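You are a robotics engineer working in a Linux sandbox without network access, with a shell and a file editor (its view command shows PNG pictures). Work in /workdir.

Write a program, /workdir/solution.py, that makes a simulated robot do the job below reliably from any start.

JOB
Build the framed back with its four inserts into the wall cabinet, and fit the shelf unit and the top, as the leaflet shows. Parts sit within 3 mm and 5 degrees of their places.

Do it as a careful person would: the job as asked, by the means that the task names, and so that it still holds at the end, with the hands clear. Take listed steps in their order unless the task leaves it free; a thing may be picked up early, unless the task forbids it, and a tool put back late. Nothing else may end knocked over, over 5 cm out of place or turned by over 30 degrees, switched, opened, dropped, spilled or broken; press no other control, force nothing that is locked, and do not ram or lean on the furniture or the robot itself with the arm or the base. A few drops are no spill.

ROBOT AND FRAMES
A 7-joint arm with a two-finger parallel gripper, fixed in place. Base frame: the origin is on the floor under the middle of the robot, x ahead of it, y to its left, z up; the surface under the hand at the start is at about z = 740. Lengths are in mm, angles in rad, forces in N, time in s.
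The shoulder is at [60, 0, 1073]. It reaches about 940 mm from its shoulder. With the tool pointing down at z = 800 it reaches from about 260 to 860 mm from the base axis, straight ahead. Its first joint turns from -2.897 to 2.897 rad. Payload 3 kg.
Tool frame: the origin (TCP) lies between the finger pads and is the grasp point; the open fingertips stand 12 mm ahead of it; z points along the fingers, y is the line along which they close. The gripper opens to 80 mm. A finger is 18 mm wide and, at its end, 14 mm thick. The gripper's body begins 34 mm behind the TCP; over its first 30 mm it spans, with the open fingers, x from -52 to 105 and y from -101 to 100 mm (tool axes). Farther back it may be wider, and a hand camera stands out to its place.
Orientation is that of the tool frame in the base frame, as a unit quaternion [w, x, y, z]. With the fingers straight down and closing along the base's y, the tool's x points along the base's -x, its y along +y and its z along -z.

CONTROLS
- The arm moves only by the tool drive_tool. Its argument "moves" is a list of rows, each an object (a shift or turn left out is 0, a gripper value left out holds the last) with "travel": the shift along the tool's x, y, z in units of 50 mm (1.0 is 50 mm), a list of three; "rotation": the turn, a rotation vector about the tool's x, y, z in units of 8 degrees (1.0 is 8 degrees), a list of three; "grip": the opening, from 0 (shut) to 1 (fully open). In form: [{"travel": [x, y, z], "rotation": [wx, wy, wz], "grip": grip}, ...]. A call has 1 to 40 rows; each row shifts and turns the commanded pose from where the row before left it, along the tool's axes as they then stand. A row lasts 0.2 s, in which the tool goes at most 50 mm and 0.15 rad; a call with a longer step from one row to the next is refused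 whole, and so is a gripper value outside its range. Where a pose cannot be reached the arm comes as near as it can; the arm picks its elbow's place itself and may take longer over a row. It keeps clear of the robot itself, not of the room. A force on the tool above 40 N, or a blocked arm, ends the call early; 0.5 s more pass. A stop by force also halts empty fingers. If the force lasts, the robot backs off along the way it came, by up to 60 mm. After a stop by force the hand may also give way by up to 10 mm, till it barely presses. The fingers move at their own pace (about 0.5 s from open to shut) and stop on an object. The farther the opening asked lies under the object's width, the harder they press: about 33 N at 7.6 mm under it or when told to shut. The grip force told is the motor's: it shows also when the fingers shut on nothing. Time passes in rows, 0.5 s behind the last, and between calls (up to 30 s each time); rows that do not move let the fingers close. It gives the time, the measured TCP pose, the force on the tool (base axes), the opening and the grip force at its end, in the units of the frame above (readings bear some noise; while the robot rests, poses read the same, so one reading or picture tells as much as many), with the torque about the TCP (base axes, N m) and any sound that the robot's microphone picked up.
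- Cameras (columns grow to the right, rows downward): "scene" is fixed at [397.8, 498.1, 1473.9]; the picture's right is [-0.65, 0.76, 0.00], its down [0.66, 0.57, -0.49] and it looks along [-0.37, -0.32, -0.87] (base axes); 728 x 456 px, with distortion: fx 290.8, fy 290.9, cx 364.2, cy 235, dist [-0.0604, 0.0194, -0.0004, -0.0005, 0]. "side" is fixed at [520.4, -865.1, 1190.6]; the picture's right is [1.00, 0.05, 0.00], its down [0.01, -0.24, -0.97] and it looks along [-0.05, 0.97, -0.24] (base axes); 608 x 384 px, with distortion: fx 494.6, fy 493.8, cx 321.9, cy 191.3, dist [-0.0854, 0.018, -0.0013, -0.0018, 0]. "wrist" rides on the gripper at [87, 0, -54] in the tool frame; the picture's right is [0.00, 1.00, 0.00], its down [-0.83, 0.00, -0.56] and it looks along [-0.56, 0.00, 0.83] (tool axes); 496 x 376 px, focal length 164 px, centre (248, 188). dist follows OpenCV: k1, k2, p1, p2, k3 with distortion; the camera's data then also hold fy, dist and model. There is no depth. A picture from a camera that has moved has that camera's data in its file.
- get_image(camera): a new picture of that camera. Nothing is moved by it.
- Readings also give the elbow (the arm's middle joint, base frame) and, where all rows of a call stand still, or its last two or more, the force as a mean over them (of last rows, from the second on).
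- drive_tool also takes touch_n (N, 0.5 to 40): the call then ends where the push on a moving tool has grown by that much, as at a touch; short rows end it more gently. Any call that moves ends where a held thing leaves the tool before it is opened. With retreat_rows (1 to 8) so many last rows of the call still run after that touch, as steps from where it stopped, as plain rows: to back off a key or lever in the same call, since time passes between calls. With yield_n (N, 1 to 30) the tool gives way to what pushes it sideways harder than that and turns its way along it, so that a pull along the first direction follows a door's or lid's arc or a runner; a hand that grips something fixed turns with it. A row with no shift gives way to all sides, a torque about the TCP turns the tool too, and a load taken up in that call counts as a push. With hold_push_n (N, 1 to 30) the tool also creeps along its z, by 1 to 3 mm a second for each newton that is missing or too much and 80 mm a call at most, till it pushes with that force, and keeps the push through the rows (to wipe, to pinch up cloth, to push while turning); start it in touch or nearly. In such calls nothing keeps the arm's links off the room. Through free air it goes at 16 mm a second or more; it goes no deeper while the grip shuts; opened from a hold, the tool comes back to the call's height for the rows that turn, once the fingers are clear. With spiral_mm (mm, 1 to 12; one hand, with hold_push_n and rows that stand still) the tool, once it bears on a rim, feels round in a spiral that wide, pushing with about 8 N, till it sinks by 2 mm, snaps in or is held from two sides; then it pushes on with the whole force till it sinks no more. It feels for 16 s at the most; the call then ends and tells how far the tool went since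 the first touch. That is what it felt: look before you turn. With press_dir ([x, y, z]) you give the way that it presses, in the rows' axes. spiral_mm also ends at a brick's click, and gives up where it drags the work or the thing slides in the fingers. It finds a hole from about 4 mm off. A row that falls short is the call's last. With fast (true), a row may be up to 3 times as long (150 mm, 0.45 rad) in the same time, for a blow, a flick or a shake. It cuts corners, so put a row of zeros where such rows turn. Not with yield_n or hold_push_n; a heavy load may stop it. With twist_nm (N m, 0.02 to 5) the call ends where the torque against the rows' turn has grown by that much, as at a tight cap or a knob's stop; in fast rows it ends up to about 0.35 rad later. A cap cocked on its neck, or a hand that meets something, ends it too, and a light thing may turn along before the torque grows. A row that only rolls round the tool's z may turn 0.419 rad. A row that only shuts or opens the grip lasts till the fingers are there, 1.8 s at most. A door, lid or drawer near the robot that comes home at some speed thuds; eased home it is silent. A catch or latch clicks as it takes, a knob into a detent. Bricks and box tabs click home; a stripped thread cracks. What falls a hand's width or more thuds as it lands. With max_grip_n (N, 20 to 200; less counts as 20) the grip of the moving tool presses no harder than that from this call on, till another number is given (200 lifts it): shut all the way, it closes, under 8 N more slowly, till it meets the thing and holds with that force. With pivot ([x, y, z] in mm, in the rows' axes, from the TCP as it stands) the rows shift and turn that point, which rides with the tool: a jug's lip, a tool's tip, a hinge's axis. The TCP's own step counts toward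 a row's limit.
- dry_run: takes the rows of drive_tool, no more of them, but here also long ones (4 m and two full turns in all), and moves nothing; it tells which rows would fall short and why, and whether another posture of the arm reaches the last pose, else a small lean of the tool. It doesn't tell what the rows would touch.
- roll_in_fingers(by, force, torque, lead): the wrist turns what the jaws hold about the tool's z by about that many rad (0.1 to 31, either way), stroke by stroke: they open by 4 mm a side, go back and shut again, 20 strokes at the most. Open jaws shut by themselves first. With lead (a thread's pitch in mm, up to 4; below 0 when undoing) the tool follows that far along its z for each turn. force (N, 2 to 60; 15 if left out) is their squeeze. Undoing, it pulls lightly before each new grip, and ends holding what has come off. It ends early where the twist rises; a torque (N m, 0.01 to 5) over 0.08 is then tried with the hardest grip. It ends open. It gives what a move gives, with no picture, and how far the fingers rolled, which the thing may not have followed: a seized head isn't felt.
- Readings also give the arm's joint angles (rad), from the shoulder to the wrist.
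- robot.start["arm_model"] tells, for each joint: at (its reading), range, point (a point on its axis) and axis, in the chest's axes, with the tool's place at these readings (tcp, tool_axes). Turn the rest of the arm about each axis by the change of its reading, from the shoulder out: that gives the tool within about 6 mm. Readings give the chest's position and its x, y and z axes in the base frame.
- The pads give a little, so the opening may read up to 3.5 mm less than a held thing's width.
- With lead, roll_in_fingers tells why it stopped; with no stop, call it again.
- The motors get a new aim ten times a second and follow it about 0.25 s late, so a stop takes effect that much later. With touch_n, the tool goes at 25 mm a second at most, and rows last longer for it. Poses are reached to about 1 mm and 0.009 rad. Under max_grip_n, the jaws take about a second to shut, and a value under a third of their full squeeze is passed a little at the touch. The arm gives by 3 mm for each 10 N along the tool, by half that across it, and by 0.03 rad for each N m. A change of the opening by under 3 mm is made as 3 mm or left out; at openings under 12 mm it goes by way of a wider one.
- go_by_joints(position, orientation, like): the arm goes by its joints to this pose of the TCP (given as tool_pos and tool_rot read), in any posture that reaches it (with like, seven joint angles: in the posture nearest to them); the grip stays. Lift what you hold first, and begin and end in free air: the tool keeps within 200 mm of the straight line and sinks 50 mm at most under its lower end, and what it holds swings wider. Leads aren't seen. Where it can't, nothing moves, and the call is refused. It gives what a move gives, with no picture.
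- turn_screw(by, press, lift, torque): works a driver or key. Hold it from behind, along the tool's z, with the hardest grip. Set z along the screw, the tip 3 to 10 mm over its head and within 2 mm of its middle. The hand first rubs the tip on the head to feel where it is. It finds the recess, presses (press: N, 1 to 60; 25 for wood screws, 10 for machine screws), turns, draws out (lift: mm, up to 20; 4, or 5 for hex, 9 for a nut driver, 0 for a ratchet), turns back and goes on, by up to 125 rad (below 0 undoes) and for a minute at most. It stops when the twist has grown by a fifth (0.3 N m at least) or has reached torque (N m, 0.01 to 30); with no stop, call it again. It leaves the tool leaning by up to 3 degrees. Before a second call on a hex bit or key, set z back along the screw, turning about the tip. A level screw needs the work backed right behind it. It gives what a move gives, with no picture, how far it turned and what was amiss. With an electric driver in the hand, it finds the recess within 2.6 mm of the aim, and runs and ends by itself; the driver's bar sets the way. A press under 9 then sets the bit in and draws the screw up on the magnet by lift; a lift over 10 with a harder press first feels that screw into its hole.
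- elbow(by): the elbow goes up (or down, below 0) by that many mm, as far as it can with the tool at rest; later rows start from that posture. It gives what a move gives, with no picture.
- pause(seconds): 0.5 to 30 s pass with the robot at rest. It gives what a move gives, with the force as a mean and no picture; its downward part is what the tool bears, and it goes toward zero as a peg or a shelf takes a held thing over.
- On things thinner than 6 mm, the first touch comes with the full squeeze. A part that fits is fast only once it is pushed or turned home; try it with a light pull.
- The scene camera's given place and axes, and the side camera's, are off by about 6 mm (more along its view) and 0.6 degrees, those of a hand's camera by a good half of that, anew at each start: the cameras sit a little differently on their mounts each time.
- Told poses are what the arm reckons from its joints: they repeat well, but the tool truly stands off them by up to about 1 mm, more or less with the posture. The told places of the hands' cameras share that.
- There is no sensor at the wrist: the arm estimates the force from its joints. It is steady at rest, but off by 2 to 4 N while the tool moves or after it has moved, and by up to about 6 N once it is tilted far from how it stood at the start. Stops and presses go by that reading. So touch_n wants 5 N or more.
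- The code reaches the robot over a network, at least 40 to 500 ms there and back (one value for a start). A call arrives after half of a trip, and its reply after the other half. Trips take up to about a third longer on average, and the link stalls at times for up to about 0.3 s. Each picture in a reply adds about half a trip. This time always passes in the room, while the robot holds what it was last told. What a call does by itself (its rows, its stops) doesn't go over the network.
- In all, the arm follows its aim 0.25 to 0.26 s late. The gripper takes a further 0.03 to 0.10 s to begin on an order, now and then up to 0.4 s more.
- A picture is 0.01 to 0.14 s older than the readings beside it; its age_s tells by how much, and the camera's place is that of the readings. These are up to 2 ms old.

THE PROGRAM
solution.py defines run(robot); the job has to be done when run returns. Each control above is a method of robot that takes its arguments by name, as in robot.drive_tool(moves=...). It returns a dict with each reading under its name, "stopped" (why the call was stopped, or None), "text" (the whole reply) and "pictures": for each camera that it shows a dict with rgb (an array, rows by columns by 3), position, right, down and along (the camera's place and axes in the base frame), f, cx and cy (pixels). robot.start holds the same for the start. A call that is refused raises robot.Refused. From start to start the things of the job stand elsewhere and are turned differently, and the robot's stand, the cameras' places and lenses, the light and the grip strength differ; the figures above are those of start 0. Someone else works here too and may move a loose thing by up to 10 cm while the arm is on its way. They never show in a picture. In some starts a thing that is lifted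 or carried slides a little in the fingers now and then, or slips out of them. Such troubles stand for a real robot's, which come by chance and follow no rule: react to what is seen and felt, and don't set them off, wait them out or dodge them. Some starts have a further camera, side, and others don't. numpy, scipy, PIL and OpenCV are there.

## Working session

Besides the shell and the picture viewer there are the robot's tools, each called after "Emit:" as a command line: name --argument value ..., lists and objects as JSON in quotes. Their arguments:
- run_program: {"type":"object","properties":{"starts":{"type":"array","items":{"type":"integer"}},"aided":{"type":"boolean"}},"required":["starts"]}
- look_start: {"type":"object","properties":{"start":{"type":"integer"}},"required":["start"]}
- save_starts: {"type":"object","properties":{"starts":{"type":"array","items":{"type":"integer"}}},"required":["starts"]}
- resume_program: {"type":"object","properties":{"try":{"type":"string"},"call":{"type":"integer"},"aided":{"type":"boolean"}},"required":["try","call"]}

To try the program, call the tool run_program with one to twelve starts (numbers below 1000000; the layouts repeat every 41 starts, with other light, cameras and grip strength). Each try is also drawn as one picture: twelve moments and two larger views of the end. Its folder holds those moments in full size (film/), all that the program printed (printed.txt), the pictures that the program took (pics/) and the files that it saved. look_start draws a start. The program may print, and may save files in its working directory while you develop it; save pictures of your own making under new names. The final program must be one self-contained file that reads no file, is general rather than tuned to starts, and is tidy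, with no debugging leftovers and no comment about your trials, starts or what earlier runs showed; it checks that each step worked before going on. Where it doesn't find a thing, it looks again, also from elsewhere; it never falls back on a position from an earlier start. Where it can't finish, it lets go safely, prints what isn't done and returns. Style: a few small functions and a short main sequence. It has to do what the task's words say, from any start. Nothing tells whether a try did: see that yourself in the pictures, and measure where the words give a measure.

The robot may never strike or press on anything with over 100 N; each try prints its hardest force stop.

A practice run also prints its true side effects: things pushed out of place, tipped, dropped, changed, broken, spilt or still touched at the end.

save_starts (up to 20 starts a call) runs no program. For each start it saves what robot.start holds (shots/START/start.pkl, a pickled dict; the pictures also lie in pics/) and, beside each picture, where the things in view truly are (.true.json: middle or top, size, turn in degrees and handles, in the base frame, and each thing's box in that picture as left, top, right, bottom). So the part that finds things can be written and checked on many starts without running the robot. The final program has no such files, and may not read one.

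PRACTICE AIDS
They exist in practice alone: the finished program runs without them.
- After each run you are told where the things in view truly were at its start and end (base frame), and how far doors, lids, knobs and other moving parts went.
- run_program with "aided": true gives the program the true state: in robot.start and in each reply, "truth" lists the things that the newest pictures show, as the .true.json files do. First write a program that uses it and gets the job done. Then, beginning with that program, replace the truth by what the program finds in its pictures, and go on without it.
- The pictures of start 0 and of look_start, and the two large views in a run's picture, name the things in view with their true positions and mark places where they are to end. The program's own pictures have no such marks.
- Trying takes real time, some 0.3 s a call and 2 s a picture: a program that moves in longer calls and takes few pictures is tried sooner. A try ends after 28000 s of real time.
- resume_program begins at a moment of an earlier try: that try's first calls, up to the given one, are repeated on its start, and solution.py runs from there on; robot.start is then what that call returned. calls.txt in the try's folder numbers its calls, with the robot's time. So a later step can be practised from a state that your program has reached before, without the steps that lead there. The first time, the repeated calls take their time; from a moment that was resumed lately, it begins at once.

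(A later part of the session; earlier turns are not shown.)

```bash
cd /workdir && cat src/a_geometry.py src/d_survey.py; cat dev/wrapper.py
```

```text
"""Assemble the wall cabinet: framed back with four inserts, shelf unit and top.

Every part is found and measured in the wrist camera's pictures by fitting the edges of a box model.
Lengths are in mm, angles in degrees (joints in rad).
"""
import collections
import contextlib
import functools
import itertools

import cv2
import numpy as np
from numpy.linalg import inv, norm
from scipy.optimize import least_squares
from scipy.spatial import cKDTree
from scipy.spatial.transform import Rotation

BENCH = 740.0


class Trouble(Exception):
    """A step did not work."""


class Unreachable(Trouble):
    """The arm cannot get to a place."""


class Dropped(Trouble):
    """The load has left the fingers."""


# ---------------------------------------------------------------- geometry

def pose(x=0, y=0, z=0, rx=0, ry=0, rz=0):
    """Transform from a shift and a rotation vector."""
    T = np.eye(4)
    T[:3, :3] = cv2.Rodrigues(np.radians([float(rx), ry, rz]))[0]
    T[:3, 3] = x, y, z
    return T


def offset(A, B):
    """Shift and rotation vector that lead from A to B, in A's axes."""
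    T = inv(A) @ B
    return np.r_[T[:3, 3], Rotation.from_matrix(T[:3, :3]).as_rotvec(degrees=True)]


def direction(vector):
    """Which way a vector points, as seen from above."""
    return np.degrees(np.arctan2(vector[1], vector[0]))


def raised(place, height):
    return pose(z=height) @ place


def apply(T, points):
    return np.asarray(points) @ T[:3, :3].T + T[:3, 3]


LIES = pose(), pose(rx=180), pose(ry=90), pose(ry=-90), pose(rx=90), pose(rx=-90)     # upright, overturned, on end, flat


def lie(place):
    """The number of the way to lie that a pose is nearest to; 0 is upright."""
    return int(np.argmax([turn[2, :3] @ place[2, :3] for turn in LIES]))


def resting(shape, turn):
    """The pose of a shape that is turned so and rests on the level z = 0, with its middle over the origin."""
    return pose(*-apply(turn, shape.middle)[:2], -apply(turn, shape.points)[:, 2].min()) @ turn


def distance(points, boxes):
    """Distance of each point from the nearest box, negative inside."""
    out = np.maximum(boxes[:, :, 0] - points[..., None, :], points[..., None, :] - boxes[:, :, 1])
    return (norm(np.maximum(out, 0), axis=-1) + np.minimum(out.max(-1), 0)).min(-1)


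def carve(box, hole):
    """The boxes that remain of a box when a hole is cut out."""
    if (np.minimum(box[:, 1], hole[:, 1]) <= np.maximum(box[:, 0], hole[:, 0])).any():
        return [box]
    pieces, rest = [], box.copy()
    for axis, end in itertools.product((2, 1, 0), (0, 1)):
        if rest[axis, 0] < hole[axis, end] < rest[axis, 1]:
            pieces.append(rest.copy())
            pieces[-1][axis, 1 - end] = rest[axis, end] = hole[axis, end]
    return pieces


class Shape:
    """Boxes (x0, x1, y0, y1, z0, z1) less holes, with sample points on the outer edges; plain boxes only take up room."""

    def __init__(self, add, cut=(), plain=(), step=2.0):
        self.hull = self.boxes = np.sort(np.reshape(add, (-1, 3, 2)).astype(float))
        for hole in np.sort(np.reshape(cut, (-1, 3, 2))):
            self.boxes = np.array([piece for box in self.boxes for piece in carve(box, hole)])
        self.low, self.high = self.hull[:, :, 0].min(0), self.hull[:, :, 1].max(0)
        self.middle, self.radius = (self.low + self.high) / 2, norm(self.high - self.low) / 2
        self.long, found = np.argmax(self.high - self.low), []
        for axis in range(3):
            ticks = [np.unique(self.boxes[:, k]) for k in range(3)]
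            ticks[axis] = np.concatenate([np.linspace(a, b, 2 * int(np.ceil((b - a) / step)) + 1)[1::2]
                                          for a, b in zip(ticks[axis], ticks[axis][1:])])
            order = np.roll(range(3), 2 - axis)
            lines = np.stack(np.meshgrid(*ticks, indexing="ij"), -1).transpose(*order, 3).reshape(-1, len(ticks[axis]), 3)
            quadrants = np.insert([[1, 1], [1, -1], [-1, 1], [-1, -1]], axis, 0, axis=1)
            for line in lines:
                solid = distance(line[:, None] + 0.01 * quadrants, self.boxes) < 0
                on = solid.sum(1) == 1
                found.append(np.c_[line, -(solid @ quadrants), [[axis, len(found)]] * len(line)][on])
        found = np.concatenate(found)
        self.points, self.outward = found[:, :3], found[:, 3:6]
        self.axis, self.edge = found[:, 6:].astype(int).T
        self.boxes = np.r_[self.boxes, np.sort(np.reshape(plain, (-1, 3, 2)))]
        self.bounds = self.boxes[:, :, 0].min(0), self.boxes[:, :, 1].max(0)


def mirrored(*boxes):
    return [b for x0, x1, *rest in boxes for b in ((x0, x1, *rest), (-x1, -x0, *rest))]


CARCASS = Shape([(-160, 160, -60, 60, 0, 14)] + mirrored((140, 154, -52.6, 54, 14, 205)),
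                [(-146.6, 146.6, -52.6, -39.4, 7, 205), (-5.8, 5.8, -34.7, 47, 10, 14), (128.2, 140, -34.7, 47, 10, 14)],
                mirrored((144, 150, -21, -15, 205, 213), (144, 150, 29, 35, 205, 213)))
BOTTOM_RAIL = Shape([(-146, 146, -6, 6, 0, 30)], [(-140.6, 140.6, -2.6, 2.6, 24, 30), (-7.5, 7.5, -2.6, 2.6, 19, 24)])
TOP_RAIL = Shape([(-146, 146, -6, 6, 0, 30)], [(-140.6, 140.6, -2.6, 2.6, 0, 6)])
MID_RAIL = Shape([(-117.5, 117.5, -6, 6, 0, 28), (-123.5, 123.5, -2, 2, 6, 22)],
                 [(-117.5, 117.5, -2.6, 2.6, 0, 6), (-117.5, 117.5, -2.6, 2.6, 22, 28), (-7.5, 7.5, -2.6, 2.6, 17, 22)])
STILE = Shape([(-14, 14, -6, 6, 11, 155), (-6, 8, -2, 2, 0, 166)], [(-14, -7, -2.6, 2.6, 11, 155)])
MUNTIN = Shape([(-13, 13, -6, 6, 11, 69), (-7, 7, -2, 2, 0, 80)], mirrored((7, 13, -2.6, 2.6, 11, 69)))
INSERT = Shape([(-57.5, 57.5, -2, 2, 0, 69)])
SHELF = Shape([(-72, -62, -40, 40, 0, 96), (62, 72, -40, 40, 0, 72), (-62, 62, -40, 40, 66, 72), (-62, 62, -40, 40, 33, 39)])
TOP = Shape([(-160, 160, -60, 60, 0, 12), (-110, 110, -52, -40, 12, 38)])
POST_RACK = Shape([(-22, 22, -97, 97, 0, 16)],
                  [(x - 7.6, x + 7.6, y - 2.6, y + 2.6, 5, 16) for x, y in ((0, -81), (0, -27), (-1, 27), (1, 81))])
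INSERT_RACK = Shape([(-66.7, 66.7, -86.2, 86.2, 0, 15)], [(-58.1, 58.1, y - 2.6, y + 2.6, 3, 15) for y in (-75, -25, 25, 75)])
SCRAP = Shape([(-57.5, 57.5, -34.5, 34.5, 0, 4)])
LEAFLET = Shape([(-211, 211, 0, 3, 0, 300)], plain=[(-205, 205, 3, 150, 5, 100)], step=15)
# As seen from the post rack, which is screwed to the bench: the scrap tray with the chest of drawers, and the bench's dark top.
FURNITURE = Shape([(722, 727, -86, 68, 0, 22), (819, 824, -86, 68, 0, 22), (727, 819, -86, -81, 0, 22), (727, 819, 63, 68, 0, 22),
                   (727, 819, -81, 63, 0, 2), (-570, -88, -900, -194, 0, 144)], step=15)
BENCH_TOP = Shape([(-245, 815, -122, 530, -1, 0)], step=50)
NAMES = {CARCASS: "carcass", BOTTOM_RAIL: "bottom rail", TOP_RAIL: "top rail", MID_RAIL: "middle rail", STILE: "stile",
         MUNTIN: "muntin", INSERT: "insert", SHELF: "shelf unit", TOP: "top", POST_RACK: "post rack",
         INSERT_RACK: "insert rack", SCRAP: "split insert", LEAFLET: "leaflet", FURNITURE: "furniture"}
RAILS = BOTTOM_RAIL, MID_RAIL, TOP_RAIL
POSTS = STILE, MUNTIN
FLAT = *POSTS, INSERT
CHERRY = INSERT, SCRAP                                      # of red wood
SYMMETRIC = *RAILS, MUNTIN, INSERT, INSERT_RACK, SCRAP      # the same when turned round
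REVERSIBLE = *FLAT, MID_RAIL                                # the same when overturned


@functools.cache
def fingers(opening):
    """The two fingers, in the tool frame."""
    return Shape([(-w, w, side * opening / 2, side * (opening / 2 + t), z0, z1) for side in (1, -1)
                  for w, t, z0, z1 in ((9, 15, -6, 12), (10.5, 21, -20, -6), (10.5, 27, -34, -20))], step=50)


@functools.cache
def hand(opening):
    """The fingers with the gripper's body and its camera."""
    body = [(-22, 22, -102, 102, -50, -34), (-32, 32, -102, 102, -100, -50), (-53, -25, -25, 25, -98, -45),
            (70, 112, -16, 16, -82, -42), (30, 80, -6, 6, -105, -60)]
    return Shape([*fingers(opening).hull.reshape(-1, 6), *body], step=6)


class Thing:
    """A shape with a place in the room or, if it has a carrier (a rack, the carcass, the arm), on that."""

    def __init__(self, shape, place=None, carrier=None):
        self.shape, self.place, self.carrier = shape, place, carrier
        self.refound = self.fallen = False

    @property
    def pose(self):
        return self.carrier.pose @ self.place if self.carrier else self.place

    @pose.setter
    def pose(self, value):
        self.place = inv(self.carrier.pose) @ value if self.carrier else value

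    @property
    def middle(self):
        return apply(self.pose, self.shape.middle)

    @property
    def name(self):
        return NAMES.get(self.shape)


def without(part, scene):
    return [thing for thing in scene if thing is not part]


def first(shape, scene):
    return next((thing for thing in scene if thing.shape is shape), None)


def in_cabinet(thing):
    return bool(thing.carrier) and thing.carrier.shape is CARCASS


def riders(carrier, scene):
    return [thing for thing in scene if thing.carrier is carrier]


# ---------------------------------------------------------------- survey

def viewpoint(azimuth, radius, height, heading=0, pitch=0, roll=0):
    """Tool pose in polar coordinates about the shoulder; with heading 0 the camera looks outward."""
    return (pose(*SHOULDER[:2], BENCH + height, rz=np.clip(azimuth, -95, 95)) @ pose(x=radius, rz=heading)
            @ pose(ry=pitch) @ pose(rx=roll) @ DOWN)


def look_from(arm, tools):
    views = []
    for tool in tools:
        for joints in itertools.islice(postures(tool), 1):
            with contextlib.suppress(Unreachable):
                arm.swing(joints)
                views.append(arm.look())
    return views


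def calibrate(arm, carcass, views):
    """Find how the camera sits on the hand, such that all views agree on the carcass; returns whether enough show it."""
    for sigma in ((5, 5, 4, 0.4, 0.4, 0.6), (1.5, 1.5, 1.5, 0.2, 0.2, 0.2), (0.5, 0.5, 0.5, 0.1, 0.1, 0.1)):
        seen = []
        for view in views:
            twin = Thing(CARCASS, carcass.pose)
            if fit(twin, [view], [], sigma) > 0.45:
                edges = Edges(view, twin, [], twin.pose)
                seen.append((view.tool, inv(view.camera) @ twin.pose, edges.jacobian, *edges.errors()[:2]))
        if len(seen) < 4:
            return False

        def disagreement(x):
            mount, place = MOUNT @ pose(*x[:6]), carcass.pose @ pose(*x[6:])
            misses = [np.sqrt(weight) * (jacobian @ offset(tool @ mount @ relative, place) - error)
                      for tool, relative, jacobian, error, weight in seen]
            return np.r_[*misses, x[:6] / (4, 4, 4, 0.4, 0.4, 0.4), (place[2, 3] - BENCH) / 2]

        x = least_squares(disagreement, np.zeros(12), loss="soft_l1", f_scale=0.4).x
        arm.mount[:], carcass.pose = MOUNT @ pose(*x[:6]), carcass.pose @ pose(*x[6:])
    return True


def grooves(thing, views, scene, contrast=0.045):
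    """Above 0 if the narrow faces of a rail or stile are darker along their middles just where its model has grooves."""
    shape, total = thing.shape, 0
    length, across = (2, 0) if shape is STILE else (0, 2)
    for rim, inward in ((shape.low, 1), (shape.high, -1)):
        grid = np.zeros((3, 41, 3)) + shape.middle
        grid[..., length] += np.linspace(-0.7, 0.7, 41) * (shape.high - shape.middle)[length]
        grid[..., 1], grid[..., across] = [[-4.3], [0], [4.3]], rim[across] - 0.05 * inward
        sign = 1 if distance(grid[1, 20], shape.boxes) > 1 else -1
        grid = apply(thing.pose, grid)
        for view in views:
            level, weight = view.brightness(grid)
            weight = weight.min(0) * view.unhidden(grid[0], [thing] + scene) * view.unhidden(grid[2], [thing] + scene)
            total += sign * weight ** 4 @ (level[0] / 2 + level[2] / 2 - level[1] - contrast)
    return total


def crack(insert, views, scene):
    """How dark a line runs along the middle of an insert's face; if no view shows that, there may be a faint one."""
    x, z = np.meshgrid(np.linspace(-25, 25, 11), np.linspace(19, 50, 32))
    grid, depths = apply(insert.pose, np.dstack([x, 0 * x, z])), [(0.01, 0.25)]
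    for view in views:
        level, weight = view.brightness(grid)
        if view.unhidden(grid.reshape(-1, 3) + (0, 0, 5), scene).all():
            depths.append((weight.min(), np.median(np.median(level, 0) - level.min(0))))
    print("    crack", np.round(max(depths), 2))
    return max(depths)[1]


def apart(thing, scene, slack):
    """Whether a thing keeps out of the bench and all other things, but for some slack."""
    return apply(thing.pose, thing.shape.points)[:, 2].min() > BENCH - 2 * slack and all(
        gap(thing, other, 0) > -slack and distance(apply(inv(other.pose), thing.middle), other.shape.hull) > -2.5
        and norm(thing.middle - other.middle) > 15 for other in scene)


def twins(shape, place):
    """The poses in which a shape has nearly the same outline as in this one."""
    middle, overturned = pose(*shape.middle), place @ resting(shape, LIES[1])
    if shape in (BOTTOM_RAIL, TOP_RAIL) and lie(place):
        return place, overturned
    place = overturned if shape in REVERSIBLE and lie(place) == 1 else place
    return (place, place @ middle @ pose(rz=180) @ inv(middle))[:1 if shape in (*SYMMETRIC, LEAFLET) else 2]


def locate(thing, guesses, views, others, least=0.8):
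    """Place a thing among others at the best of some guesses, each a likeness and a pose; returns whether any is good."""
    best = (least, None)
    for likeness, guess in sorted(guesses, key=lambda guess: -guess[0]):
        level = abs(guess[2, :3]).max() > 0.99999
        for twin in (Thing(thing.shape, place) for place in twins(thing.shape, guess)):
            if likeness + 0.9 > best[0] and apart(twin, others, 8):
                score = [fit(twin, views, others, sigma) for sigma in ((RESTING,) if level else TUMBLED)][-1]
                merit = likeness + score * apart(twin, others, 3.5) - 0.04 * (not level)
                grooved = thing.shape in (*RAILS, STILE) and not (thing.shape is MID_RAIL and lie(twin.pose) > 1)
                if grooved and grooves(twin, views, others) <= 0:
                    merit -= 0.5
                if thing.shape is INSERT and lie(guess) > 3 and (depth := crack(twin, views, others)) > 0.15:
                    merit -= 2 * depth
                print("   ", thing.name, lie(guess), round(likeness, 2), round(merit, 2), twin.middle.round(), twin.pose[2, :3])
                best = max(best, (merit, twin.pose), key=lambda b: b[0])
    thing.place = best[1]
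    return best[1] is not None


def filled(rack, contents):
    """A rack with its contents, as one shape."""
    return Shape([*rack.hull, *(apply(place, box.T).T.round(2) for shape, place in contents for box in shape.hull)])


CONTENTS = {INSERT_RACK: [(INSERT, pose(0, y, 3)) for y in (-75, -25, 25, 75)],
            POST_RACK: [(MUNTIN, pose(0, -81, 5)), (MUNTIN, pose(0, -27, 5)),
                        (STILE, pose(0, 27, 5, rz=180)), (STILE, pose(0, 81, 5))]}


def find_rails(views, centre, scene):
    """The three rails, or none. They look much alike, so their places are chosen together."""
    options = [], [], []
    for shape, found in zip(RAILS, options):
        for likeness, guess in candidates(shape, pose(z=BENCH), views, centre, 560):
            rail = Thing(shape, guess)
            if apart(rail, scene, 8) and (merit := likeness + fit(rail, views, scene)) > 0.95 and apart(rail, scene, 3.5):
                found.append((merit + np.clip(grooves(rail, views, scene), -2, 2) / 7, rail))
    trios = sorted(itertools.product(*options), key=lambda trio: -sum(merit for merit, _ in trio))
    trios = ([rail for _, rail in trio] for trio in trios)
    return next((rails for rails in trios if all(apart(rail, without(rail, rails), 3.5) for rail in rails)), [])


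def find_things(views, scene):
    """Add the things that the views show and the scene lacks."""
    centre = apply(pose(*scene[0].middle, rz=bearing(scene[0].middle)), (150, 0, 0))
    for shape in (LEAFLET, TOP, SHELF, *CONTENTS, *RAILS[:1], SCRAP):
        if shape in RAILS and not first(shape, scene):
            scene += find_rails(views, centre, scene)
        elif not first(shape, scene):
            contents = CONTENTS.get(shape, ())
            thing = Thing(filled(shape, contents) if contents else shape)
            rest = pose(z=BENCH + 3, rx=-30) if shape is LEAFLET else pose(z=BENCH)
            if locate(thing, candidates(thing.shape, rest, views, centre, 560), views, scene, 1.1 if shape is SCRAP else 0.8):
                thing.shape = shape
                scene += [thing] + [Thing(part, place, thing) for part, place in contents]


def circle(arm, thing):
    """Views of a thing from all sides."""
    azimuth, radius = bearing(thing.middle), norm((thing.middle - SHOULDER)[:2])
    return look_from(arm, [viewpoint(azimuth, radius, 320, heading) for heading in (-90, 0, 90, 180)]
                     + [viewpoint(azimuth + a, min(radius + 200, 640), 400, 180, 20, 0.7 * a) for a in (22, -22)])


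def find_carcass(arm, scene):
    """Find the carcass and calibrate the camera on it, which then tells its front from its back; returns the views taken."""
    azimuth, carcass, views = bearing(arm.pose[:3, 3]), Thing(CARCASS), []
    arm.slide(raised(arm.aim, max(0, BENCH + 390 - arm.pose[2, 3])))
    for turns, least in (((-36, 0, 36), 0.68), ((-70, -18, 18, 70), 0.5)):
        views += look_from(arm, [viewpoint(azimuth + a, 420, 390, -a / 2) for a in turns])
        guesses = candidates(CARCASS, pose(z=BENCH), views, viewpoint(azimuth, 480, 0)[:2, 3], 550)
        if locate(carcass, guesses, views, scene, least):
            views += circle(arm, carcass)
            if calibrate(arm, carcass, views) and locate(carcass, [(0.3, carcass.pose)], views, scene):
                calibrate(arm, carcass, views)
                scene.append(carcass)
                return views
            arm.mount[:] = MOUNT
    raise Trouble("the carcass is not found")


def survey(arm, scene):
    """Fill the scene with all things on the bench; the carcass leads the list."""
    views = find_carcass(arm, scene)
    for turns in ((), (-30, 30), (15, -15)):
        azimuths = bearing(scene[0].middle) + np.array(turns)
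        views += look_from(arm, [viewpoint(a, 600, 390, heading) for a in azimuths for heading in (-80, 0, 80)])
        find_things(views, scene)
        missing = [NAMES[shape] for shape in (LEAFLET, TOP, SHELF, *CONTENTS, *RAILS) if not first(shape, scene)]
        if not missing:
            scene.append(Thing(FURNITURE, first(POST_RACK, scene).pose))
            return
    raise Trouble("not found: " + ", ".join(missing))


import sys; sys.path.insert(0,'/workdir/dev')
import rec, sol, numpy as np, os
RESUME=None      # state file
STOP=99          # number of parts after which to end
DROPS=lambda start: {}   # step -> 'low' or 'swing': practice drops
GYM=None         # start -> [(part name, kind)]: drop and recover parts without building
class Stop(Exception): pass
def mix(start,n=3):
    d=np.random.default_rng(start+7); return {int(k):'low' if d.random()<.55 else 'route' for k in d.choice(13,n,replace=False)}
def main(robot):
    install,survey,fetch,state=sol.install,sol.survey,sol.fetch,[]
    start=int(os.getcwd().split('start')[-1]); drops=DROPS(start); dice=np.random.default_rng(start)
    def logged(arm,shape,seats,scene):
        n=len(sol.riders(scene[0],scene))
        rec.save(robot,arm,scene)
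        if n>=(STOP(start) if callable(STOP) else STOP): raise Stop
        print('STEP',n,sol.NAMES[shape]); install(arm,shape,seats,scene)
    def begin(arm,scene):
        state[:]=arm,scene
        if RESUME: scene[:]=rec.restore(arm,RESUME)[0]; arm.aim=arm.pose
        else: survey(arm,scene)
    def clumsy(arm,shape,seats,scene):
        seat=fetch(arm,shape,seats,scene); kind=drops.pop(len(sol.riders(scene[0],scene)),None)
        if GYM:
            if not only: only.append(arm.load)
            elif sol.in_cabinet(seat): sol.put_back(arm,scene); raise Stop
        if kind=='route':
            def let_go():
                del arm.swing,arm.look; print('! practice drop route')
                load,arm.load=arm.load,None; arm.grip(min(80,arm.opening+25)); arm.grip(0); arm.load=load; raise sol.Dropped()
            def swing(q):
                if dice.random()<0.55:
                    sol.Arm.swing(arm,arm.joints+(q-arm.joints)*dice.uniform(0.15,1)); let_go()
                sol.Arm.swing(arm,q)
            arm.swing,arm.look=swing,let_go
        elif kind:
            print('! practice drop',kind)
            if kind=='low': arm.slide(sol.pose(*arm.aim[:3,0]*dice.uniform(-14,14))@sol.raised(arm.aim,dice.uniform(-30,0))@sol.pose(rx=dice.uniform(-2,2)),step=10)
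            elif kind=='lay':
                S=[s for s in sol.itertools.islice(sol.spots(arm.home,np.eye(4),scene),400) if min(sol.gap(s,t,60) for t in scene)>45]; dice.shuffle(S)
                for s in S:
                    tool=sol.raised(s.pose,10)@sol.pose(rx=dice.choice([-1,1])*(33 if shape in sol.RAILS else 14))@sol.inv(arm.load.place); q=sol.reach(tool,100,45,scene,6)[1]
                    if q is not None: sol.travel(arm,q,scene); arm.slide(tool,step=20); break
                load,arm.load=arm.load,None; arm.grip(45); arm.slide(sol.raised(arm.aim,80)); arm.grip(0); arm.load=load; raise sol.Dropped()
            else:
                way=(seat.middle-arm.load.middle)*dice.uniform(0.1,0.45); arm.slide(sol.raised(arm.aim,130),step=30)
                arm.slide(sol.pose(way[0],way[1])@sol.raised(arm.aim,0)@sol.pose(rx=dice.uniform(-6,6)),step=30)
            load,arm.load=arm.load,None; arm.grip(min(80,max(40,arm.opening+25))); arm.grip(0); arm.load=load; raise sol.Dropped()
        return seat
    only=[]; choose=sol.choose_part; build=sol.build
    def chosen(shape,seats,scene):
        if not only: return choose(shape,seats,scene)
        p=only[0]; return p,sol.choose_hold(p,seats,sol.without(p,scene),15)
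    def gym(arm,steps,scene):
        for n,(name,kind) in enumerate(GYM(start)):
            shape,places=next(s for s in sol.FRAME+sol.FILLING if sol.NAMES[s[0]].startswith(name)); only.clear(); drops[0]=kind
            rec.save(robot,arm,scene); print('STEP',n,name)
            try: install(arm,shape,sol.open_seats(shape,places,scene),scene)
            except Stop: print('! OK',name)
            except sol.Trouble as t:
                print('! FAIL',name,t); rec.save(robot,arm,scene)
                if arm.load: sol.release(arm,sol.Thing(arm.load.shape,arm.load.pose),scene)
        raise Stop
    if GYM: sol.choose_part,sol.build=chosen,gym
    sol.install,sol.survey,sol.fetch=logged,begin,clumsy
    try: sol.run(robot); rec.save(robot,*state); print('! end')
    except Stop: print('! stopped')
    finally: sol.install,sol.survey,sol.fetch,sol.choose_part,sol.build=install,survey,fetch,choose,build
def run(robot): rec.wrap(main,robot)
```

```bash
cd /workdir && cat dev/seg.sh; grep -n "STEP\|^! " runs/051_start504/printed.txt | cut -c1-170 | head -80
```

```text
#!/bin/sh
# seg.sh RUN from_call to_call [pattern to drop]
awk -v a=$2 -v b=$3 '/^  #/{n=substr($1,2)+0} n>=a && n<=b' /workdir/runs/$1/log.txt | grep -vE "go_by|picture|travel${4:+|$4}" | sed -E 's/  +/ /g; s/ T=\[[^]]*\]//' | cut -c1-150
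2:! rake top rail [723.96 481.44 757.7 ] [ 0.29  0.1  -0.95] [-12.12  33.9    0.  ] False
3:! dropped top rail at [741.89 575.19 994.79] home [741.89 574.92 745.49]
4:! dropped top rail at [729.31 578.14 973.87] home [730.37 578.47 745.48]
5:! found again top rail [-1.15 -1.45 20.23 -3.99 10.45  0.96] [-0.01 -1.   -0.07]
6:! measured top rail [   3.93   -0.22   49.93 -179.23   -0.45   16.19] [-0.  1.  0.]
7:! stood up top rail 3
8:! withdraw
9:! put back
10:! stood up top rail 3
11:! FAIL top r the top rail does not go in
12:! stopped
```

```bash
cd /workdir && for d in runs/04[5-9]* runs/05*; do [ -f $d/printed.txt ] && awk -v d=$d '/^   end/{e=$0} /^   hold/{h=$0} /^! stood up (bottom|top) rail [23]/{printf "%s %s | %s |", d, h, e; w=1; next} w&&/far fit/{print $0; w=0}' $d/printed.txt; done | sed 's/  */ /g' | cut -c6-260
```

```text
046_start462 | |runs/047_start475 | |runs/047_start483 | |runs/048_start484 | |runs/051_start499 | |runs/051_start502 | |runs/051_start503 | |runs/051_start504 | |runs/051_start504 | |runs/051_start506 | |runs/051_start508 | |
```

```bash
cd /workdir && for d in runs/03[5-9]* runs/04* runs/05*; do [ -f $d/log.txt ] && awk -v d=$d '/^   end/{e=$0} /^   hold/{h=$0} /^! stood up (bottom|top) rail [23]/{printf "%s %s | %s |", d, h, e; w=1; next} w&&/far fit/{print $1,$2,$3; w=0} END{if(w)print ""}' $d/log.txt; done | sed 's/  */ /g' | cut -c6-260
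```

```text
036_start319 hold bottom rail 1.7 [ -0. -11.34 -15. 39.46 -102.8 -102.8 ] [0. 0. 0. 0. 0. 0.] | end [ 0.39 -0.13 -0.38 -0.01 -0.05 0.16] left -0.4 |far fit 0.21
036_start319 hold bottom rail 2.1 [-81. -11.34 -15. -85.58 32.85 -32.85] [0. 0. 0. 0. 0. 0.] | end [-0.22 1.43 1.28 0.01 0.24 -0.25] left 1.3 |far fit 0.94
037_start337 hold top rail 5.0 [ -0. 11.34 -15. 85.58 32.85 32.85] [0. 0. 0. 0. 0. 0.] | end [-0. -0.1 -1.5 -0.01 0. 0.07] left -1.5 |far fit 0.93
042_start413 hold bottom rail 3.8 [ -0. -11.34 -15. 39.46 -102.8 -102.8 ] [0. 0. 0. 0. 0. 0.] | end [-0.22 -0.31 0.82 0.17 -0.24 -0.16] left 0.9 |far fit 0.70
042_start418 hold top rail 2.3 [ -0. 11.34 -15. 85.58 32.85 32.85] [0. 0. 0. 0. 0. 0.] | end [-0.39 0.06 -0.32 0.27 0.09 0.15] left -0.2 |far fit 0.22
042_start418 hold top rail 4.4 [ -0. 11.34 -15. 85.58 32.85 32.85] [0. 0. 0. 0. 0. 0.] | end [-0.03 -0.45 -0.14 -0.01 -0.01 -0.08] left -0.1 |far fit 0.89
042_start422 hold bottom rail 6.6 [-124. 11.34 -15. 85.58 32.85 32.85] [0. 0. 0. 0. 0. 0.] | end [ 0.44 -0.05 -0.46 0.13 0.36 0.12] left -0.4 |far fit 0.29
042_start422 hold bottom rail 9.0 [ -0. -11.34 -15. -85.58 32.85 -32.85] [0. 0. 0. 0. 0. 0.] | end [ 0.01 0.51 -0.89 -0.14 0.17 0.01] left -0.8 |far fit 0.10
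043_start431 hold bottom rail 1.8 [-81. 11.34 -15. 85.58 32.85 32.85] [0. 0. 0. 0. 0. 0.] | end [-0.35 -0.06 -0.08 -0.38 0.07 0.19] left 0.0 |far fit 0.87
043_start436 hold bottom rail -2.9 [ -0. 11.34 -15. 85.58 32.85 32.85] [0. 0. 0. 0. 0. 0.] | end [ 0.44 0.57 -0.68 0.04 -0.17 0.13] left -0.6 |far fit 0.79
046_start462 hold bottom rail 6.1 [ -81. 11.34 -15. -39.46 -102.8 102.8 ] [0. 1.5 0. 0. 0. 0. ] | end [-0.69 0.4 0.61 -0.05 -0.34 -0.1 ] left 0.8 |far fit 0.17
047_start474 hold bottom rail 7.4 [ 81. -11.34 -15. 39.46 -102.8 -102.8 ] [0. 0. 0. 0. 0. 0.] | end [ 0.32 -0.33 -0.12 0.02 -0.02 0.03] left -0.1 |far fit 0.88
047_start474 hold bottom rail 11.4 [128. 0. -22. -64.51 -0. 168.04] [0. 0. 0. 9. 0. 0.] | end [ 0.26 0.13 -2.86 -0.26 -0.1 -0.02] left -2.7 |far fit 0.15
047_start475 hold bottom rail 5.2 [-81. 11.34 -15. 85.58 32.85 32.85] [0. 0. 0. 0. 0. 0.] | end [ 0.53 0.27 -0.88 -0.04 0.08 0.08] left -0.9 |far fit 0.92
047_start483 hold bottom rail 6.9 [ -0. 11.34 -15. -39.46 -102.8 102.8 ] [0. 0. 0. 0. 0. 0.] | end [-0.18 0.2 -0.71 -0.04 0.01 -0. ] left -0.7 |far fit 0.93
048_start484 hold top rail 4.4 [ 81. 11.34 -15. -39.46 -102.8 102.8 ] [0. 0. 0. 0. 0. 0.] | end [ 0.04 0.45 0.23 -0.19 0.2 0.24] left 0.4 |far fit 0.88
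051_start497 hold top rail 4.3 [-81. -11.34 -15. -85.58 32.85 -32.85] [0. 0. 0. 0. 0. 0.] | end [ 0.2 -0.41 1.63 -0.07 0.03 -0.19] left 1.6 |far fit 0.09
051_start499 hold bottom rail 3.2 [ 124. -11.34 -15. 39.46 -102.8 -102.8 ] [0. 0. 0. 0. 0. 0.] | end [-0.37 0.97 0.8 0.42 -0.02 -0.11] left 1.0 |far fit 0.93
051_start502 hold top rail 6.9 [-124. -11.34 -15. -85.58 32.85 -32.85] [0. 0. 0. 0. 0. 0.] | end [ 0.32 0.02 -1.27 0.18 0.41 0.09] left -1.1 |far fit 0.80
051_start502 hold bottom rail 3.8 [ 81. -11.34 -15. 39.46 -102.8 -102.8 ] [0. 0. 0. 0. 0. 0.] | end [-0.04 0.15 -0.92 -0.24 0.04 -0.1 ] left -0.9 |far fit 0.95
051_start503 hold bottom rail 0.6 [-138. -11.34 -15. -85.58 32.85 -32.85] [0. 0. 0. 0. 0. 0.] | end [ 0.57 0.15 0.29 0.04 -0.18 -0.05] left 0.3 |far fit 0.83
051_start504 hold bottom rail 8.4 [-101. -11.34 -15. -85.58 32.85 -32.85] [0. 0. 0. 0. 0. 0.] | end [ 0.32 0.24 -0.55 0.02 0.03 0.1 ] left -0.5 |far fit 0.84
051_start504 hold bottom rail 0.8 [-128. 0. -22. 0. 42. 0.] [0. 0. 0. 0. 0. 0.] | end [-0.13 0.5 0.07 -0.08 -0.17 0.09] left 0.1 |far fit 0.85
051_start504 hold top rail 10.2 [ -81. 11.34 -15. -39.46 -102.8 102.8 ] [0. 0. 0. 0. 0. 0.] | end [ 1.27 2.11 -0.25 -0.93 0.49 0.08] left -0.1 |far fit 0.36
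051_start504 hold top rail -2.9 [ -0. -11.34 -15. 39.46 -102.8 -102.8 ] [0. 0. 0. 0. 0. 0.] | end [ 0.3 0.17 0.14 -0.03 0.07 0.04] left 0.2 |far fit 0.10
051_start504 hold top rail 4.5 [ -0. 11.34 -15. 85.58 32.85 32.85] [0. 0. 0. 0. 0. 0.] | end [ 0.16 0.96 0.71 -0.02 0.04 -0.12] left 0.7 |far fit 0.81
051_start504 hold top rail 1.6 [-128. 0. -22. 0. 42. 0.] [0. 0. 0. 0. 0. 0.] | end [-0.08 -0.71 1.38 -0.63 -0.17 0.27] left 1.7 |
051_start505 hold top rail 3.5 [-101. 11.34 -15. 85.58 32.85 32.85] [0. 0. 0. 0. 0. 0.] | end [ 0.21 -0.1 1.06 0.13 -0.24 -0.11] left 1.2 |far fit 0.88
051_start506 hold top rail 5.1 [ -0. -11.34 -15. -85.58 32.85 -32.85] [0. 0. 0. 0. 0. 0.] | end [-0.09 0.13 -0.64 -0.19 -0.1 0.27] left -0.6 |far fit 0.91
051_start506 hold bottom rail 0.2 [ 124. 11.34 -15. -39.46 -102.8 102.8 ] [0. 0. 0. 0. 0. 0.] | end [ 0.66 -0.21 -0.56 -0.1 -0.01 0.07] left -0.5 |far fit 0.93
051_start508 hold bottom rail 13.9 [ -0. -11.34 -15. 39.46 -102.8 -102.8 ] [ 0. 0. 0. -9. 0. 0.] | end [ 0.3 0.24 -0.51 -0.13 0.22 -0.17] left -0.5 |far fit 0.88
051_start508 hold top rail 4.3 [ -0. -11.34 -15. 39.46 -102.8 -102.8 ] [0. 0. 0. 0. 0. 0.] | end [-0.09 0.5 -0.42 -0.21 -0.06 -0.03] left -0.4 |far fit 0.93
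```

```bash
cd /workdir && for r in 051_start504 046_start462 042_start418 042_start422 051_start497; do echo "== $r"; grep -n -B12 -E "^! stood up (bottom|top) rail [23]" runs/$r/log.txt | grep -vE "picture|pause" | sed -E 's/  +/ /g' | cut -c1-190; done | head -150
```

```text
== 051_start504
223- #165 drive t=347.5 p=[405.4, 458.6, 1003.4] F=[-0.4, -0.6, 1.2] T=[-0.12, 0.24, -0.01] w=29.6 
224- at [ 0. 0. 18. 0. 0. 0.] [-0.09 -0.31 17.65 0.06 0.05 0.14] 
225- #166 drive t=349.0 p=[405.2, 459.0, 1000.4] F=[0.0, 0.1, 1.0] T=[-0.04, 0.16, 0.17] w=29.6 
226- at [ 0. 0. 15. 0. 0. 0.] [-0.18 -0.08 14.66 -0.02 -0. 0.1 ] 
227- #167 drive t=350.7 p=[405.7, 459.2, 985.2] F=[-0.5, -0.3, 7.4] T=[-0.07, 0.23, 0.1] w=29.6 
228- at [ 0. 0. -3. 0. 0. 0.] [ 0.39 0.67 -0.5 0.3 -0.04 0.04] 
230- fit bottom rail 0.85 [-0.03 -0.07 0. -0.26 0.13 -0. ] 0.86 [ 0.09 0.31 -0.02 -0.5 0.22 0. ]
231- end [ 0.32 0.24 -0.55 0.02 0.03 0.1 ] left -0.5
232- #170 drive t=354.5 p=[405.7, 459.3, 985.2] F=[0.0, 0.0, 1.6] T=[0.04, 0.12, 0.05] w=34.6 
233- #171 drive t=356.4 p=[391.6, 428.8, 1015.1] F=[0.2, -0.1, 1.8] T=[-0.1, 0.36, -0.1] w=34.6 
234- #172 drive t=357.8 p=[391.6, 428.5, 1065.2] F=[0.3, -0.3, 0.9] T=[-0.1, -0.05, -0.02] w=34.6 
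235:! stood up bottom rail 3
--
276- #205 drive t=418.1 p=[403.1, 472.0, 1031.8] F=[-0.1, 0.8, 1.9] T=[0.08, 0.16, 0.32] w=12.0 
277- at [ 0. 0. 18. 0. 0. 0.] [ 0.13 -0.44 18.16 -0.12 -0.12 0.13] 
278- #206 drive t=419.6 p=[403.3, 472.1, 1028.9] F=[0.2, 0.5, 2.2] T=[0.12, 0.13, 0.22] w=12.0 
279- at [ 0. 0. 15. 0. 0. 0.] [ 0.39 -0.03 15.25 0.03 -0.15 0.07] 
280- #207 drive t=421.8 p=[402.8, 472.8, 1013.7] F=[0.2, 1.5, 3.1] T=[0.09, 0.26, 0.2] w=12.0 stopped in row 5: the force on the tool changed by as much a
281- at [ 0. 0. -3. 0. 0. 0.] [-0.17 0.36 0.06 -0.12 -0.12 0.13] STOP
283- fit bottom rail 0.78 [-0. -0.02 -0.05 0. -0. 0.01] 0.79 [-0. -0.05 -1.33 -0. 1.79 -0.05]
284- end [-0.13 0.5 0.07 -0.08 -0.17 0.09] left 0.1
285- #210 drive t=425.2 p=[402.7, 472.9, 1013.7] F=[0.2, 1.5, 2.7] T=[0.1, 0.26, 0.21] w=16.9 
286- #211 drive t=426.9 p=[402.6, 473.1, 1043.3] F=[-0.2, 0.2, 0.2] T=[0.06, 0.01, -0.03] w=16.9 
287- #212 drive t=428.2 p=[403.2, 472.0, 1093.9] F=[0.4, 1.6, 1.0] T=[-0.09, 0.25, -0.02] w=16.9 
288:! stood up bottom rail 3
--
612- #452 drive t=898.1 p=[364.1, 224.1, 825.3] F=[0.2, -0.3, 2.6] T=[-0.07, 0.24, -0.05] w=29.6 
613- at [ 0. 0. 18. 0. 0. 0.] [-0.44 -0.82 18.25 0.13 -0.27 0.03] 
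614- #453 drive t=899.6 p=[364.4, 224.6, 822.8] F=[0.6, -0.2, 2.6] T=[-0.16, 0.17, 0.27] w=29.6 
615- at [ 0. 0. 15. 0. 0. 0.] [-0.14 -0.32 15.75 0.13 -0.27 0.03] 
616- #454 drive t=901.5 p=[364.5, 225.1, 805.5] F=[0.7, 0.5, 4.4] T=[-0.11, 0.29, 0.14] w=29.6 
617- at [ 0. 0. -3. 0. 0. 0.] [ 0.02 0.07 -1.57 0.23 -0.23 0.07] 
619- fit top rail 0.77 [-0.02 0.08 0.88 0.14 -0.16 0. ] 0.82 [ 0.26 0.55 1.61 -1.22 0.79 0.01]
620- end [ 1.27 2.11 -0.25 -0.93 0.49 0.08] left -0.1
621- #457 drive t=905.2 p=[364.3, 224.8, 805.5] F=[0.6, 0.2, 2.2] T=[-0.18, 0.2, 0.13] w=34.6 
622- #458 drive t=907.1 p=[345.0, 198.2, 836.7] F=[0.3, -0.7, 1.8] T=[0.07, 0.1, 0.08] w=34.6 
623- #459 drive t=909.2 p=[344.6, 198.6, 1056.6] F=[0.2, 0.0, 1.6] T=[-0.1, 0.16, 0.03] w=34.6 
624:! stood up top rail 2
--
742- #558 drive t=1110.0 p=[497.9, 365.1, 903.1] F=[0.3, -0.3, 0.8] T=[0.09, 0.24, 0.33] w=29.6 
743- at [ 0. 0. 18. 0. 0. 0.] [ 0.33 -0.43 17.72 -0.03 0.03 0.04] 
744- #559 drive t=1111.5 p=[497.2, 366.1, 899.4] F=[0.8, -0.4, 0.7] T=[-0.04, 0.14, 0.11] w=29.6 
745- at [ 0. 0. 15. 0. 0. 0.] [-0.37 0.57 14.02 -0.03 0.03 0.04] 
746- #560 drive t=1113.5 p=[498.1, 365.5, 885.4] F=[0.2, -0.4, 2.9] T=[0.13, 0.13, 0.4] w=29.6 stopped in row 4: the force on the tool changed by as much a
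747- at [ 0. 0. -3. 0. 0. 0.] [ 0.54 -0.04 -0. -0.14 0.04 -0.01] STOP
749- fit top rail 0.83 [-0.13 -0.09 0.12 0.07 0.13 0.01] 0.82 [ 0.03 -0.13 0.77 0.14 0.42 0.04]
750- end [ 0.3 0.17 0.14 -0.03 0.07 0.04] left 0.2
751- #563 drive t=1116.9 p=[498.0, 365.7, 885.4] F=[0.1, -0.2, 2.4] T=[0.18, 0.17, 0.4] w=34.6 
752- #564 drive t=1118.6 p=[497.5, 366.3, 914.8] F=[-1.2, 1.0, 2.0] T=[-0.14, 0.16, -0.11] w=34.6 
753- #565 drive t=1120.2 p=[497.2, 366.0, 1056.8] F=[0.1, 0.5, 1.7] T=[0.15, 0.19, 0.09] w=34.6 
754:! stood up top rail 2
--
1085- #764 drive t=1543.0 p=[697.4, 529.4, 903.8] F=[-0.1, -0.1, 3.7] T=[-0.53, -0.14, 0.06] w=29.6 
1086- at [ 0. 0. 18. 0. 0. 0.] [ 0.14 -0.08 17.8 -0.01 -0.01 -0.2 ] 
1087- #765 drive t=1544.6 p=[697.7, 529.5, 901.1] F=[-0.4, 0.2, 3.2] T=[-0.34, -0.08, 0.08] w=29.6 
1088- at [ 0. 0. 15. 0. 0. 0.] [ 0.44 0.02 15.1 -0.01 -0.01 -0.2 ] 
1089- #766 drive t=1546.3 p=[697.3, 530.3, 886.9] F=[-2.3, -0.9, 9.5] T=[-0.5, -0.04, 0.17] w=29.6 
1090- at [ 0. 0. -3. 0. 0. 0.] [ 0.02 0.8 0.88 -0.05 -0.04 -0.12] 
1092- fit top rail 0.88 [ 0.15 0.16 -0.2 -0.12 0.11 -0. ] 0.89 [ 0.27 0.59 -0.29 -0.25 0.14 -0.01]
1093- end [ 0.16 0.96 0.71 -0.02 0.04 -0.12] left 0.7
1094- #769 drive t=1550.0 p=[697.3, 530.4, 886.9] F=[-1.3, -0.3, 3.4] T=[-0.5, -0.18, 0.1] w=34.6 
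1095- #770 drive t=1551.9 p=[688.9, 498.2, 916.9] F=[0.1, 0.7, 1.8] T=[-0.12, -0.05, -0.01] w=34.6 
1096- #771 drive t=1553.6 p=[688.5, 497.9, 1056.1] F=[0.7, -0.5, 2.5] T=[-0.12, -0.08, -0.01] w=34.6 
1097:! stood up top rail 3
--
1241- #873 drive t=1767.1 p=[707.8, 519.6, 1015.0] F=[1.7, 1.3, 4.7] T=[-0.5, -0.31, 0.3] w=12.0 stopped in row 4: the force on the tool changed by as much a
1242- at [ 0. 0. -3. 0. 0. 0.] [ 0.74 -0.19 2.73 -0.11 -0.5 0.11] STOP
1243- #874 drive t=1770.8 p=[707.5, 519.7, 1014.6] F=[1.8, 0.3, 6.2] T=[-0.67, -0.39, 0.28] w=12.0 
1244- #875 drive t=1772.3 p=[708.3, 520.0, 1014.1] F=[1.7, 2.2, 12.7] T=[-0.75, -0.4, 0.28] w=12.0 
1245- at [ 0. 0. -3. 0. 0. 0.] [ 0.33 -0.56 1.7 -0.44 -0.13 0.28] 
1247- fit top rail 0.24 [-0. 0.06 -0.19 -0.01 0.03 -0.05] 0.26 [ 0. 0.04 -1.14 -0. -2.09 -0.24]
1248- sagged 0.70 [ 0. -0. 0. -0. 0. -0.]
1249- end [-0.08 -0.71 1.38 -0.63 -0.17 0.27] left 1.7
1250- #878 drive t=1778.2 p=[707.9, 520.0, 1013.5] F=[0.8, -0.3, 3.2] T=[-0.49, -0.12, 0.11] w=16.9 
1251- #879 drive t=1780.1 p=[718.4, 476.3, 1013.9] F=[1.6, -0.4, 2.7] T=[-0.52, -0.16, 0.21] w=16.9 
1252- #880 drive t=1781.4 p=[719.1, 475.5, 1063.1] F=[1.9, -1.3, 1.9] T=[-0.43, -0.15, 0.07] w=16.9 
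1253:! stood up top rail 3
== 046_start462
171- #135 drive t=285.1 p=[374.2, 484.9, 825.1] F=[1.8, -1.2, 0.1] T=[0.17, -0.02, -0.2] w=29.4 
172- at [ 0. 0. 18. 0. 0. 0.] [-0.42 -0.24 17.83 0.06 -0.16 0.05] 
173- #136 drive t=286.6 p=[375.0, 485.6, 822.8] F=[2.8, 0.7, -0.4] T=[0.07, 0.08, -0.13] w=29.4 
174- at [ 0. 0. 15. 0. 0. 0.] [ 0.38 0.46 15.53 0.06 -0.16 0.05] 
175- #137 drive t=288.5 p=[375.5, 485.3, 807.9] F=[1.3, 0.8, 0.8] T=[0.1, 0.02, 0.04] w=29.4 stopped in row 4: the force on the tool changed by as much a
176- at [ 0. 0. -3. 0. 0. 0.] [ 0.87 0.26 0.62 0.01 -0.17 -0.05] STOP
178- fit bottom rail 0.87 [-0.34 0.04 0.05 -0.02 -0.23 -0.02] 0.87 [-0.99 -0.42 0.27 0.63 -1.13 -0.05]
179- end [-0.69 0.4 0.61 -0.05 -0.34 -0.1 ] left 0.8
180- #140 drive t=291.7 p=[374.6, 485.3, 807.8] F=[1.3, 0.7, -0.1] T=[0.07, 0.08, -0.01] w=34.7 
181- #141 drive t=293.1 p=[373.7, 485.1, 837.0] F=[0.9, -0.8, -0.2] T=[0.25, -0.01, -0.13] w=34.7 
182- #142 drive t=295.2 p=[374.4, 485.6, 1056.8] F=[1.2, 1.6, -0.4] T=[0.11, 0.06, 0.12] w=34.7 
183:! stood up bottom rail 2
== 042_start418
1108- #761 drive t=1300.9 p=[272.4, 565.6, 903.7] F=[-1.9, -1.5, 2.6] T=[-0.3, -0.38, 0.13] w=29.8 
1109- at [ 0. 0. 18. 0. 0. 0.] [ 0.37 -0.37 17.82 0.3 -0.2 -0.05] 
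1110- #762 drive t=1302.2 p=[272.2, 565.6, 901.3] F=[-1.9, -1.0, 3.2] T=[-0.31, -0.39, 0.17] w=29.8 
1111- at [ 0. 0. 15. 0. 0. 0.] [ 0.17 -0.37 15.42 0.3 -0.2 -0.05] 
1112- #763 drive t=1303.7 p=[271.9, 566.0, 885.5] F=[-3.8, -2.1, 7.9] T=[-0.24, -0.02, 0.07] w=29.8 
1113- at [ 0. 0. -3. 0. 0. 0.] [-0.12 -0.03 -0.31 0.33 0.02 0.12] 
1115- fit top rail 0.93 [-0.17 0.09 -0.04 -0.11 -0.02 0.08] 0.92 [-0.36 0.29 0.09 -0.21 -0.12 0.19]
1116- end [-0.39 0.06 -0.32 0.27 0.09 0.15] left -0.2
1117- #766 drive t=1307.0 p=[271.8, 565.9, 885.5] F=[-2.4, -0.5, 1.0] T=[-0.25, -0.17, 0.08] w=34.8 
1118- #767 drive t=1308.5 p=[271.7, 565.0, 915.3] F=[-3.4, -1.5, 1.6] T=[-0.26, -0.37, -0.06] w=34.8 
1119- #768 drive t=1310.0 p=[271.9, 565.2, 1057.3] F=[-1.3, -2.3, 1.9] T=[-0.13, -0.29, -0.19] w=34.8 
1120:! stood up top rail 3
--
1206- #838 drive t=1439.5 p=[148.0, 670.1, 904.2] F=[-3.5, -2.9, 2.8] T=[0.36, -0.44, 0.33] w=29.8 
1207- at [ 0. 0. 18. 0. 0. 0.] [-0.06 0.25 18. 0.11 -0.13 -0.01] 
1208- #839 drive t=1440.8 p=[148.1, 669.9, 900.9] F=[-4.0, -4.1, 3.9] T=[0.54, -0.62, 0.35] w=29.8 
1209- at [ 0. 0. 15. 0. 0. 0.] [ 0.04 0.05 14.7 0.11 -0.13 -0.01] 
1210- #840 drive t=1442.3 p=[148.2, 669.5, 886.0] F=[-3.0, -3.9, 8.5] T=[0.35, -0.43, 0.31] w=29.8 
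1211- at [ 0. 0. -3. 0. 0. 0.] [ 0.16 -0.35 -0.15 -0.03 -0. 0.04] 
1213- fit top rail 0.93 [-0.15 -0.11 0.02 0.02 -0.09 -0.05] 0.94 [-0.39 -0.23 0.24 0.09 -0.24 -0.11]
1214- end [-0.03 -0.45 -0.14 -0.01 -0.01 -0.08] left -0.1
1215- #843 drive t=1445.5 p=[148.1, 669.3, 885.9] F=[-2.4, -3.3, 2.5] T=[0.54, -0.5, 0.28] w=34.8 
1216- #844 drive t=1447.0 p=[148.4, 669.2, 915.7] F=[-1.2, -2.3, -0.6] T=[0.28, -0.18, 0.09] w=34.8 
1217- #845 drive t=1448.6 p=[147.8, 668.3, 1057.2] F=[-2.0, -2.6, 1.4] T=[0.48, -0.35, 0.28] w=34.8 
1218:! stood up top rail 3
== 042_start422
189- #139 drive t=262.7 p=[276.4, 522.2, 1027.6] F=[0.2, -1.4, 0.7] T=[0.05, -0.19, 0.15] w=29.6 
190- at [ 0. 0. 18. 0. 0. 0.] [-0.45 0.55 17.93 0.11 0.31 0.13] 
191- #140 drive t=263.9 p=[276.0, 522.3, 1024.7] F=[0.0, -1.5, 0.2] T=[0.08, -0.15, 0.13] w=29.6 
192- at [ 0. 0. 15. 0. 0. 0.] [-0.78 0.56 15.02 0.04 0.27 -0.02] 
193- #141 drive t=265.6 p=[277.3, 521.6, 1009.2] F=[-0.1, -2.2, 5.7] T=[-0.03, 0.03, 0.13] w=29.6 
194- at [ 0. 0. -3. 0. 0. 0.] [ 0.65 0.14 -0.5 0.18 0.22 0.03] 
196- fit bottom rail 0.85 [ 0.09 -0.05 -0. -0.01 0.06 0. ] 0.83 [ 0.17 -0.12 -1.87 0.03 0.11 -0.01]
197- end [ 0.44 -0.05 -0.46 0.13 0.36 0.12] left -0.4
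198- #144 drive t=268.7 p=[277.3, 521.6, 1009.2] F=[0.1, -2.0, 0.8] T=[0.07, -0.04, 0.12] w=34.6 
199- #145 drive t=270.1 p=[277.1, 521.6, 1038.9] F=[0.3, -1.1, 0.1] T=[0.01, -0.01, 0.13] w=34.6 
200- #146 drive t=271.2 p=[277.4, 521.6, 1089.4] F=[-0.3, -1.4, 0.6] T=[0.03, -0.26, 0.04] w=34.6 
201:! stood up bottom rail 3
--
465- #337 drive t=615.5 p=[56.5, 824.7, 904.4] F=[0.0, -1.6, 1.0] T=[0.1, -0.24, 0.11] w=29.6 
466- at [ 0. 0. 18. 0. 0. 0.] [-0.1 -0.03 17.99 -0.08 0.17 0.01] 
467- #338 drive t=616.7 p=[56.5, 824.8, 901.2] F=[0.4, -1.4, 1.2] T=[0.1, -0.22, 0.06] w=29.6 
468- at [ 0. 0. 15. 0. 0. 0.] [-0.1 0.07 14.79 -0.08 0.17 0.01] 
469- #339 drive t=618.1 p=[56.7, 825.2, 885.5] F=[0.2, -1.4, 5.0] T=[0.08, -0.24, 0.03] w=29.6 
470- at [ 0. 0. -3. 0. 0. 0.] [ 0.1 0.47 -0.88 -0.05 0.32 -0.01] 
472- fit bottom rail 0.83 [-0.19 0.05 0.04 -0.03 -0.09 -0. ] 0.83 [-0.51 0.17 0.41 -0.12 -0.33 -0.01]
473- end [ 0.01 0.51 -0.89 -0.14 0.17 0.01] left -0.8
474- #342 drive t=620.8 p=[56.8, 825.0, 883.7] F=[0.4, -1.0, 1.2] T=[0.21, -0.24, 0.08] w=34.6 
475- #343 drive t=622.2 p=[56.4, 824.9, 913.9] F=[0.7, -1.5, 0.3] T=[0.05, 0.01, -0.03] w=34.6 
476- #344 drive t=623.7 p=[56.9, 825.0, 1057.4] F=[0.3, -0.6, -0.7] T=[0.08, 0.09, -0.02] w=34.6 
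477:! stood up bottom rail 3
== 051_start497
396- #246 drive t=504.0 p=[760.1, 437.9, 984.5] F=[-1.6, 0.4, -2.8] T=[0.1, 0.11, -0.26] w=29.6 
397- at [ 0. 0. 18. 0. 0. 0.] [-0.04 -0.54 18.05 -0.23 -0.09 -0.18] 
398- #247 drive t=505.3 p=[760.4, 438.0, 981.7] F=[-2.0, 0.4, -2.2] T=[0.09, 0.04, -0.22] w=29.6 
399- at [ 0. 0. 15. 0. 0. 0.] [ 0.26 -0.44 15.25 -0.23 -0.09 -0.18] 
400- #248 drive t=507.1 p=[760.4, 438.0, 968.1] F=[-2.3, -0.2, 4.4] T=[0.23, 0.04, -0.14] w=29.6 
401- at [ 0. 0. -3. 0. 0. 0.] [ 0.34 -0.16 1.69 -0.02 -0.15 -0.2 ] 
```

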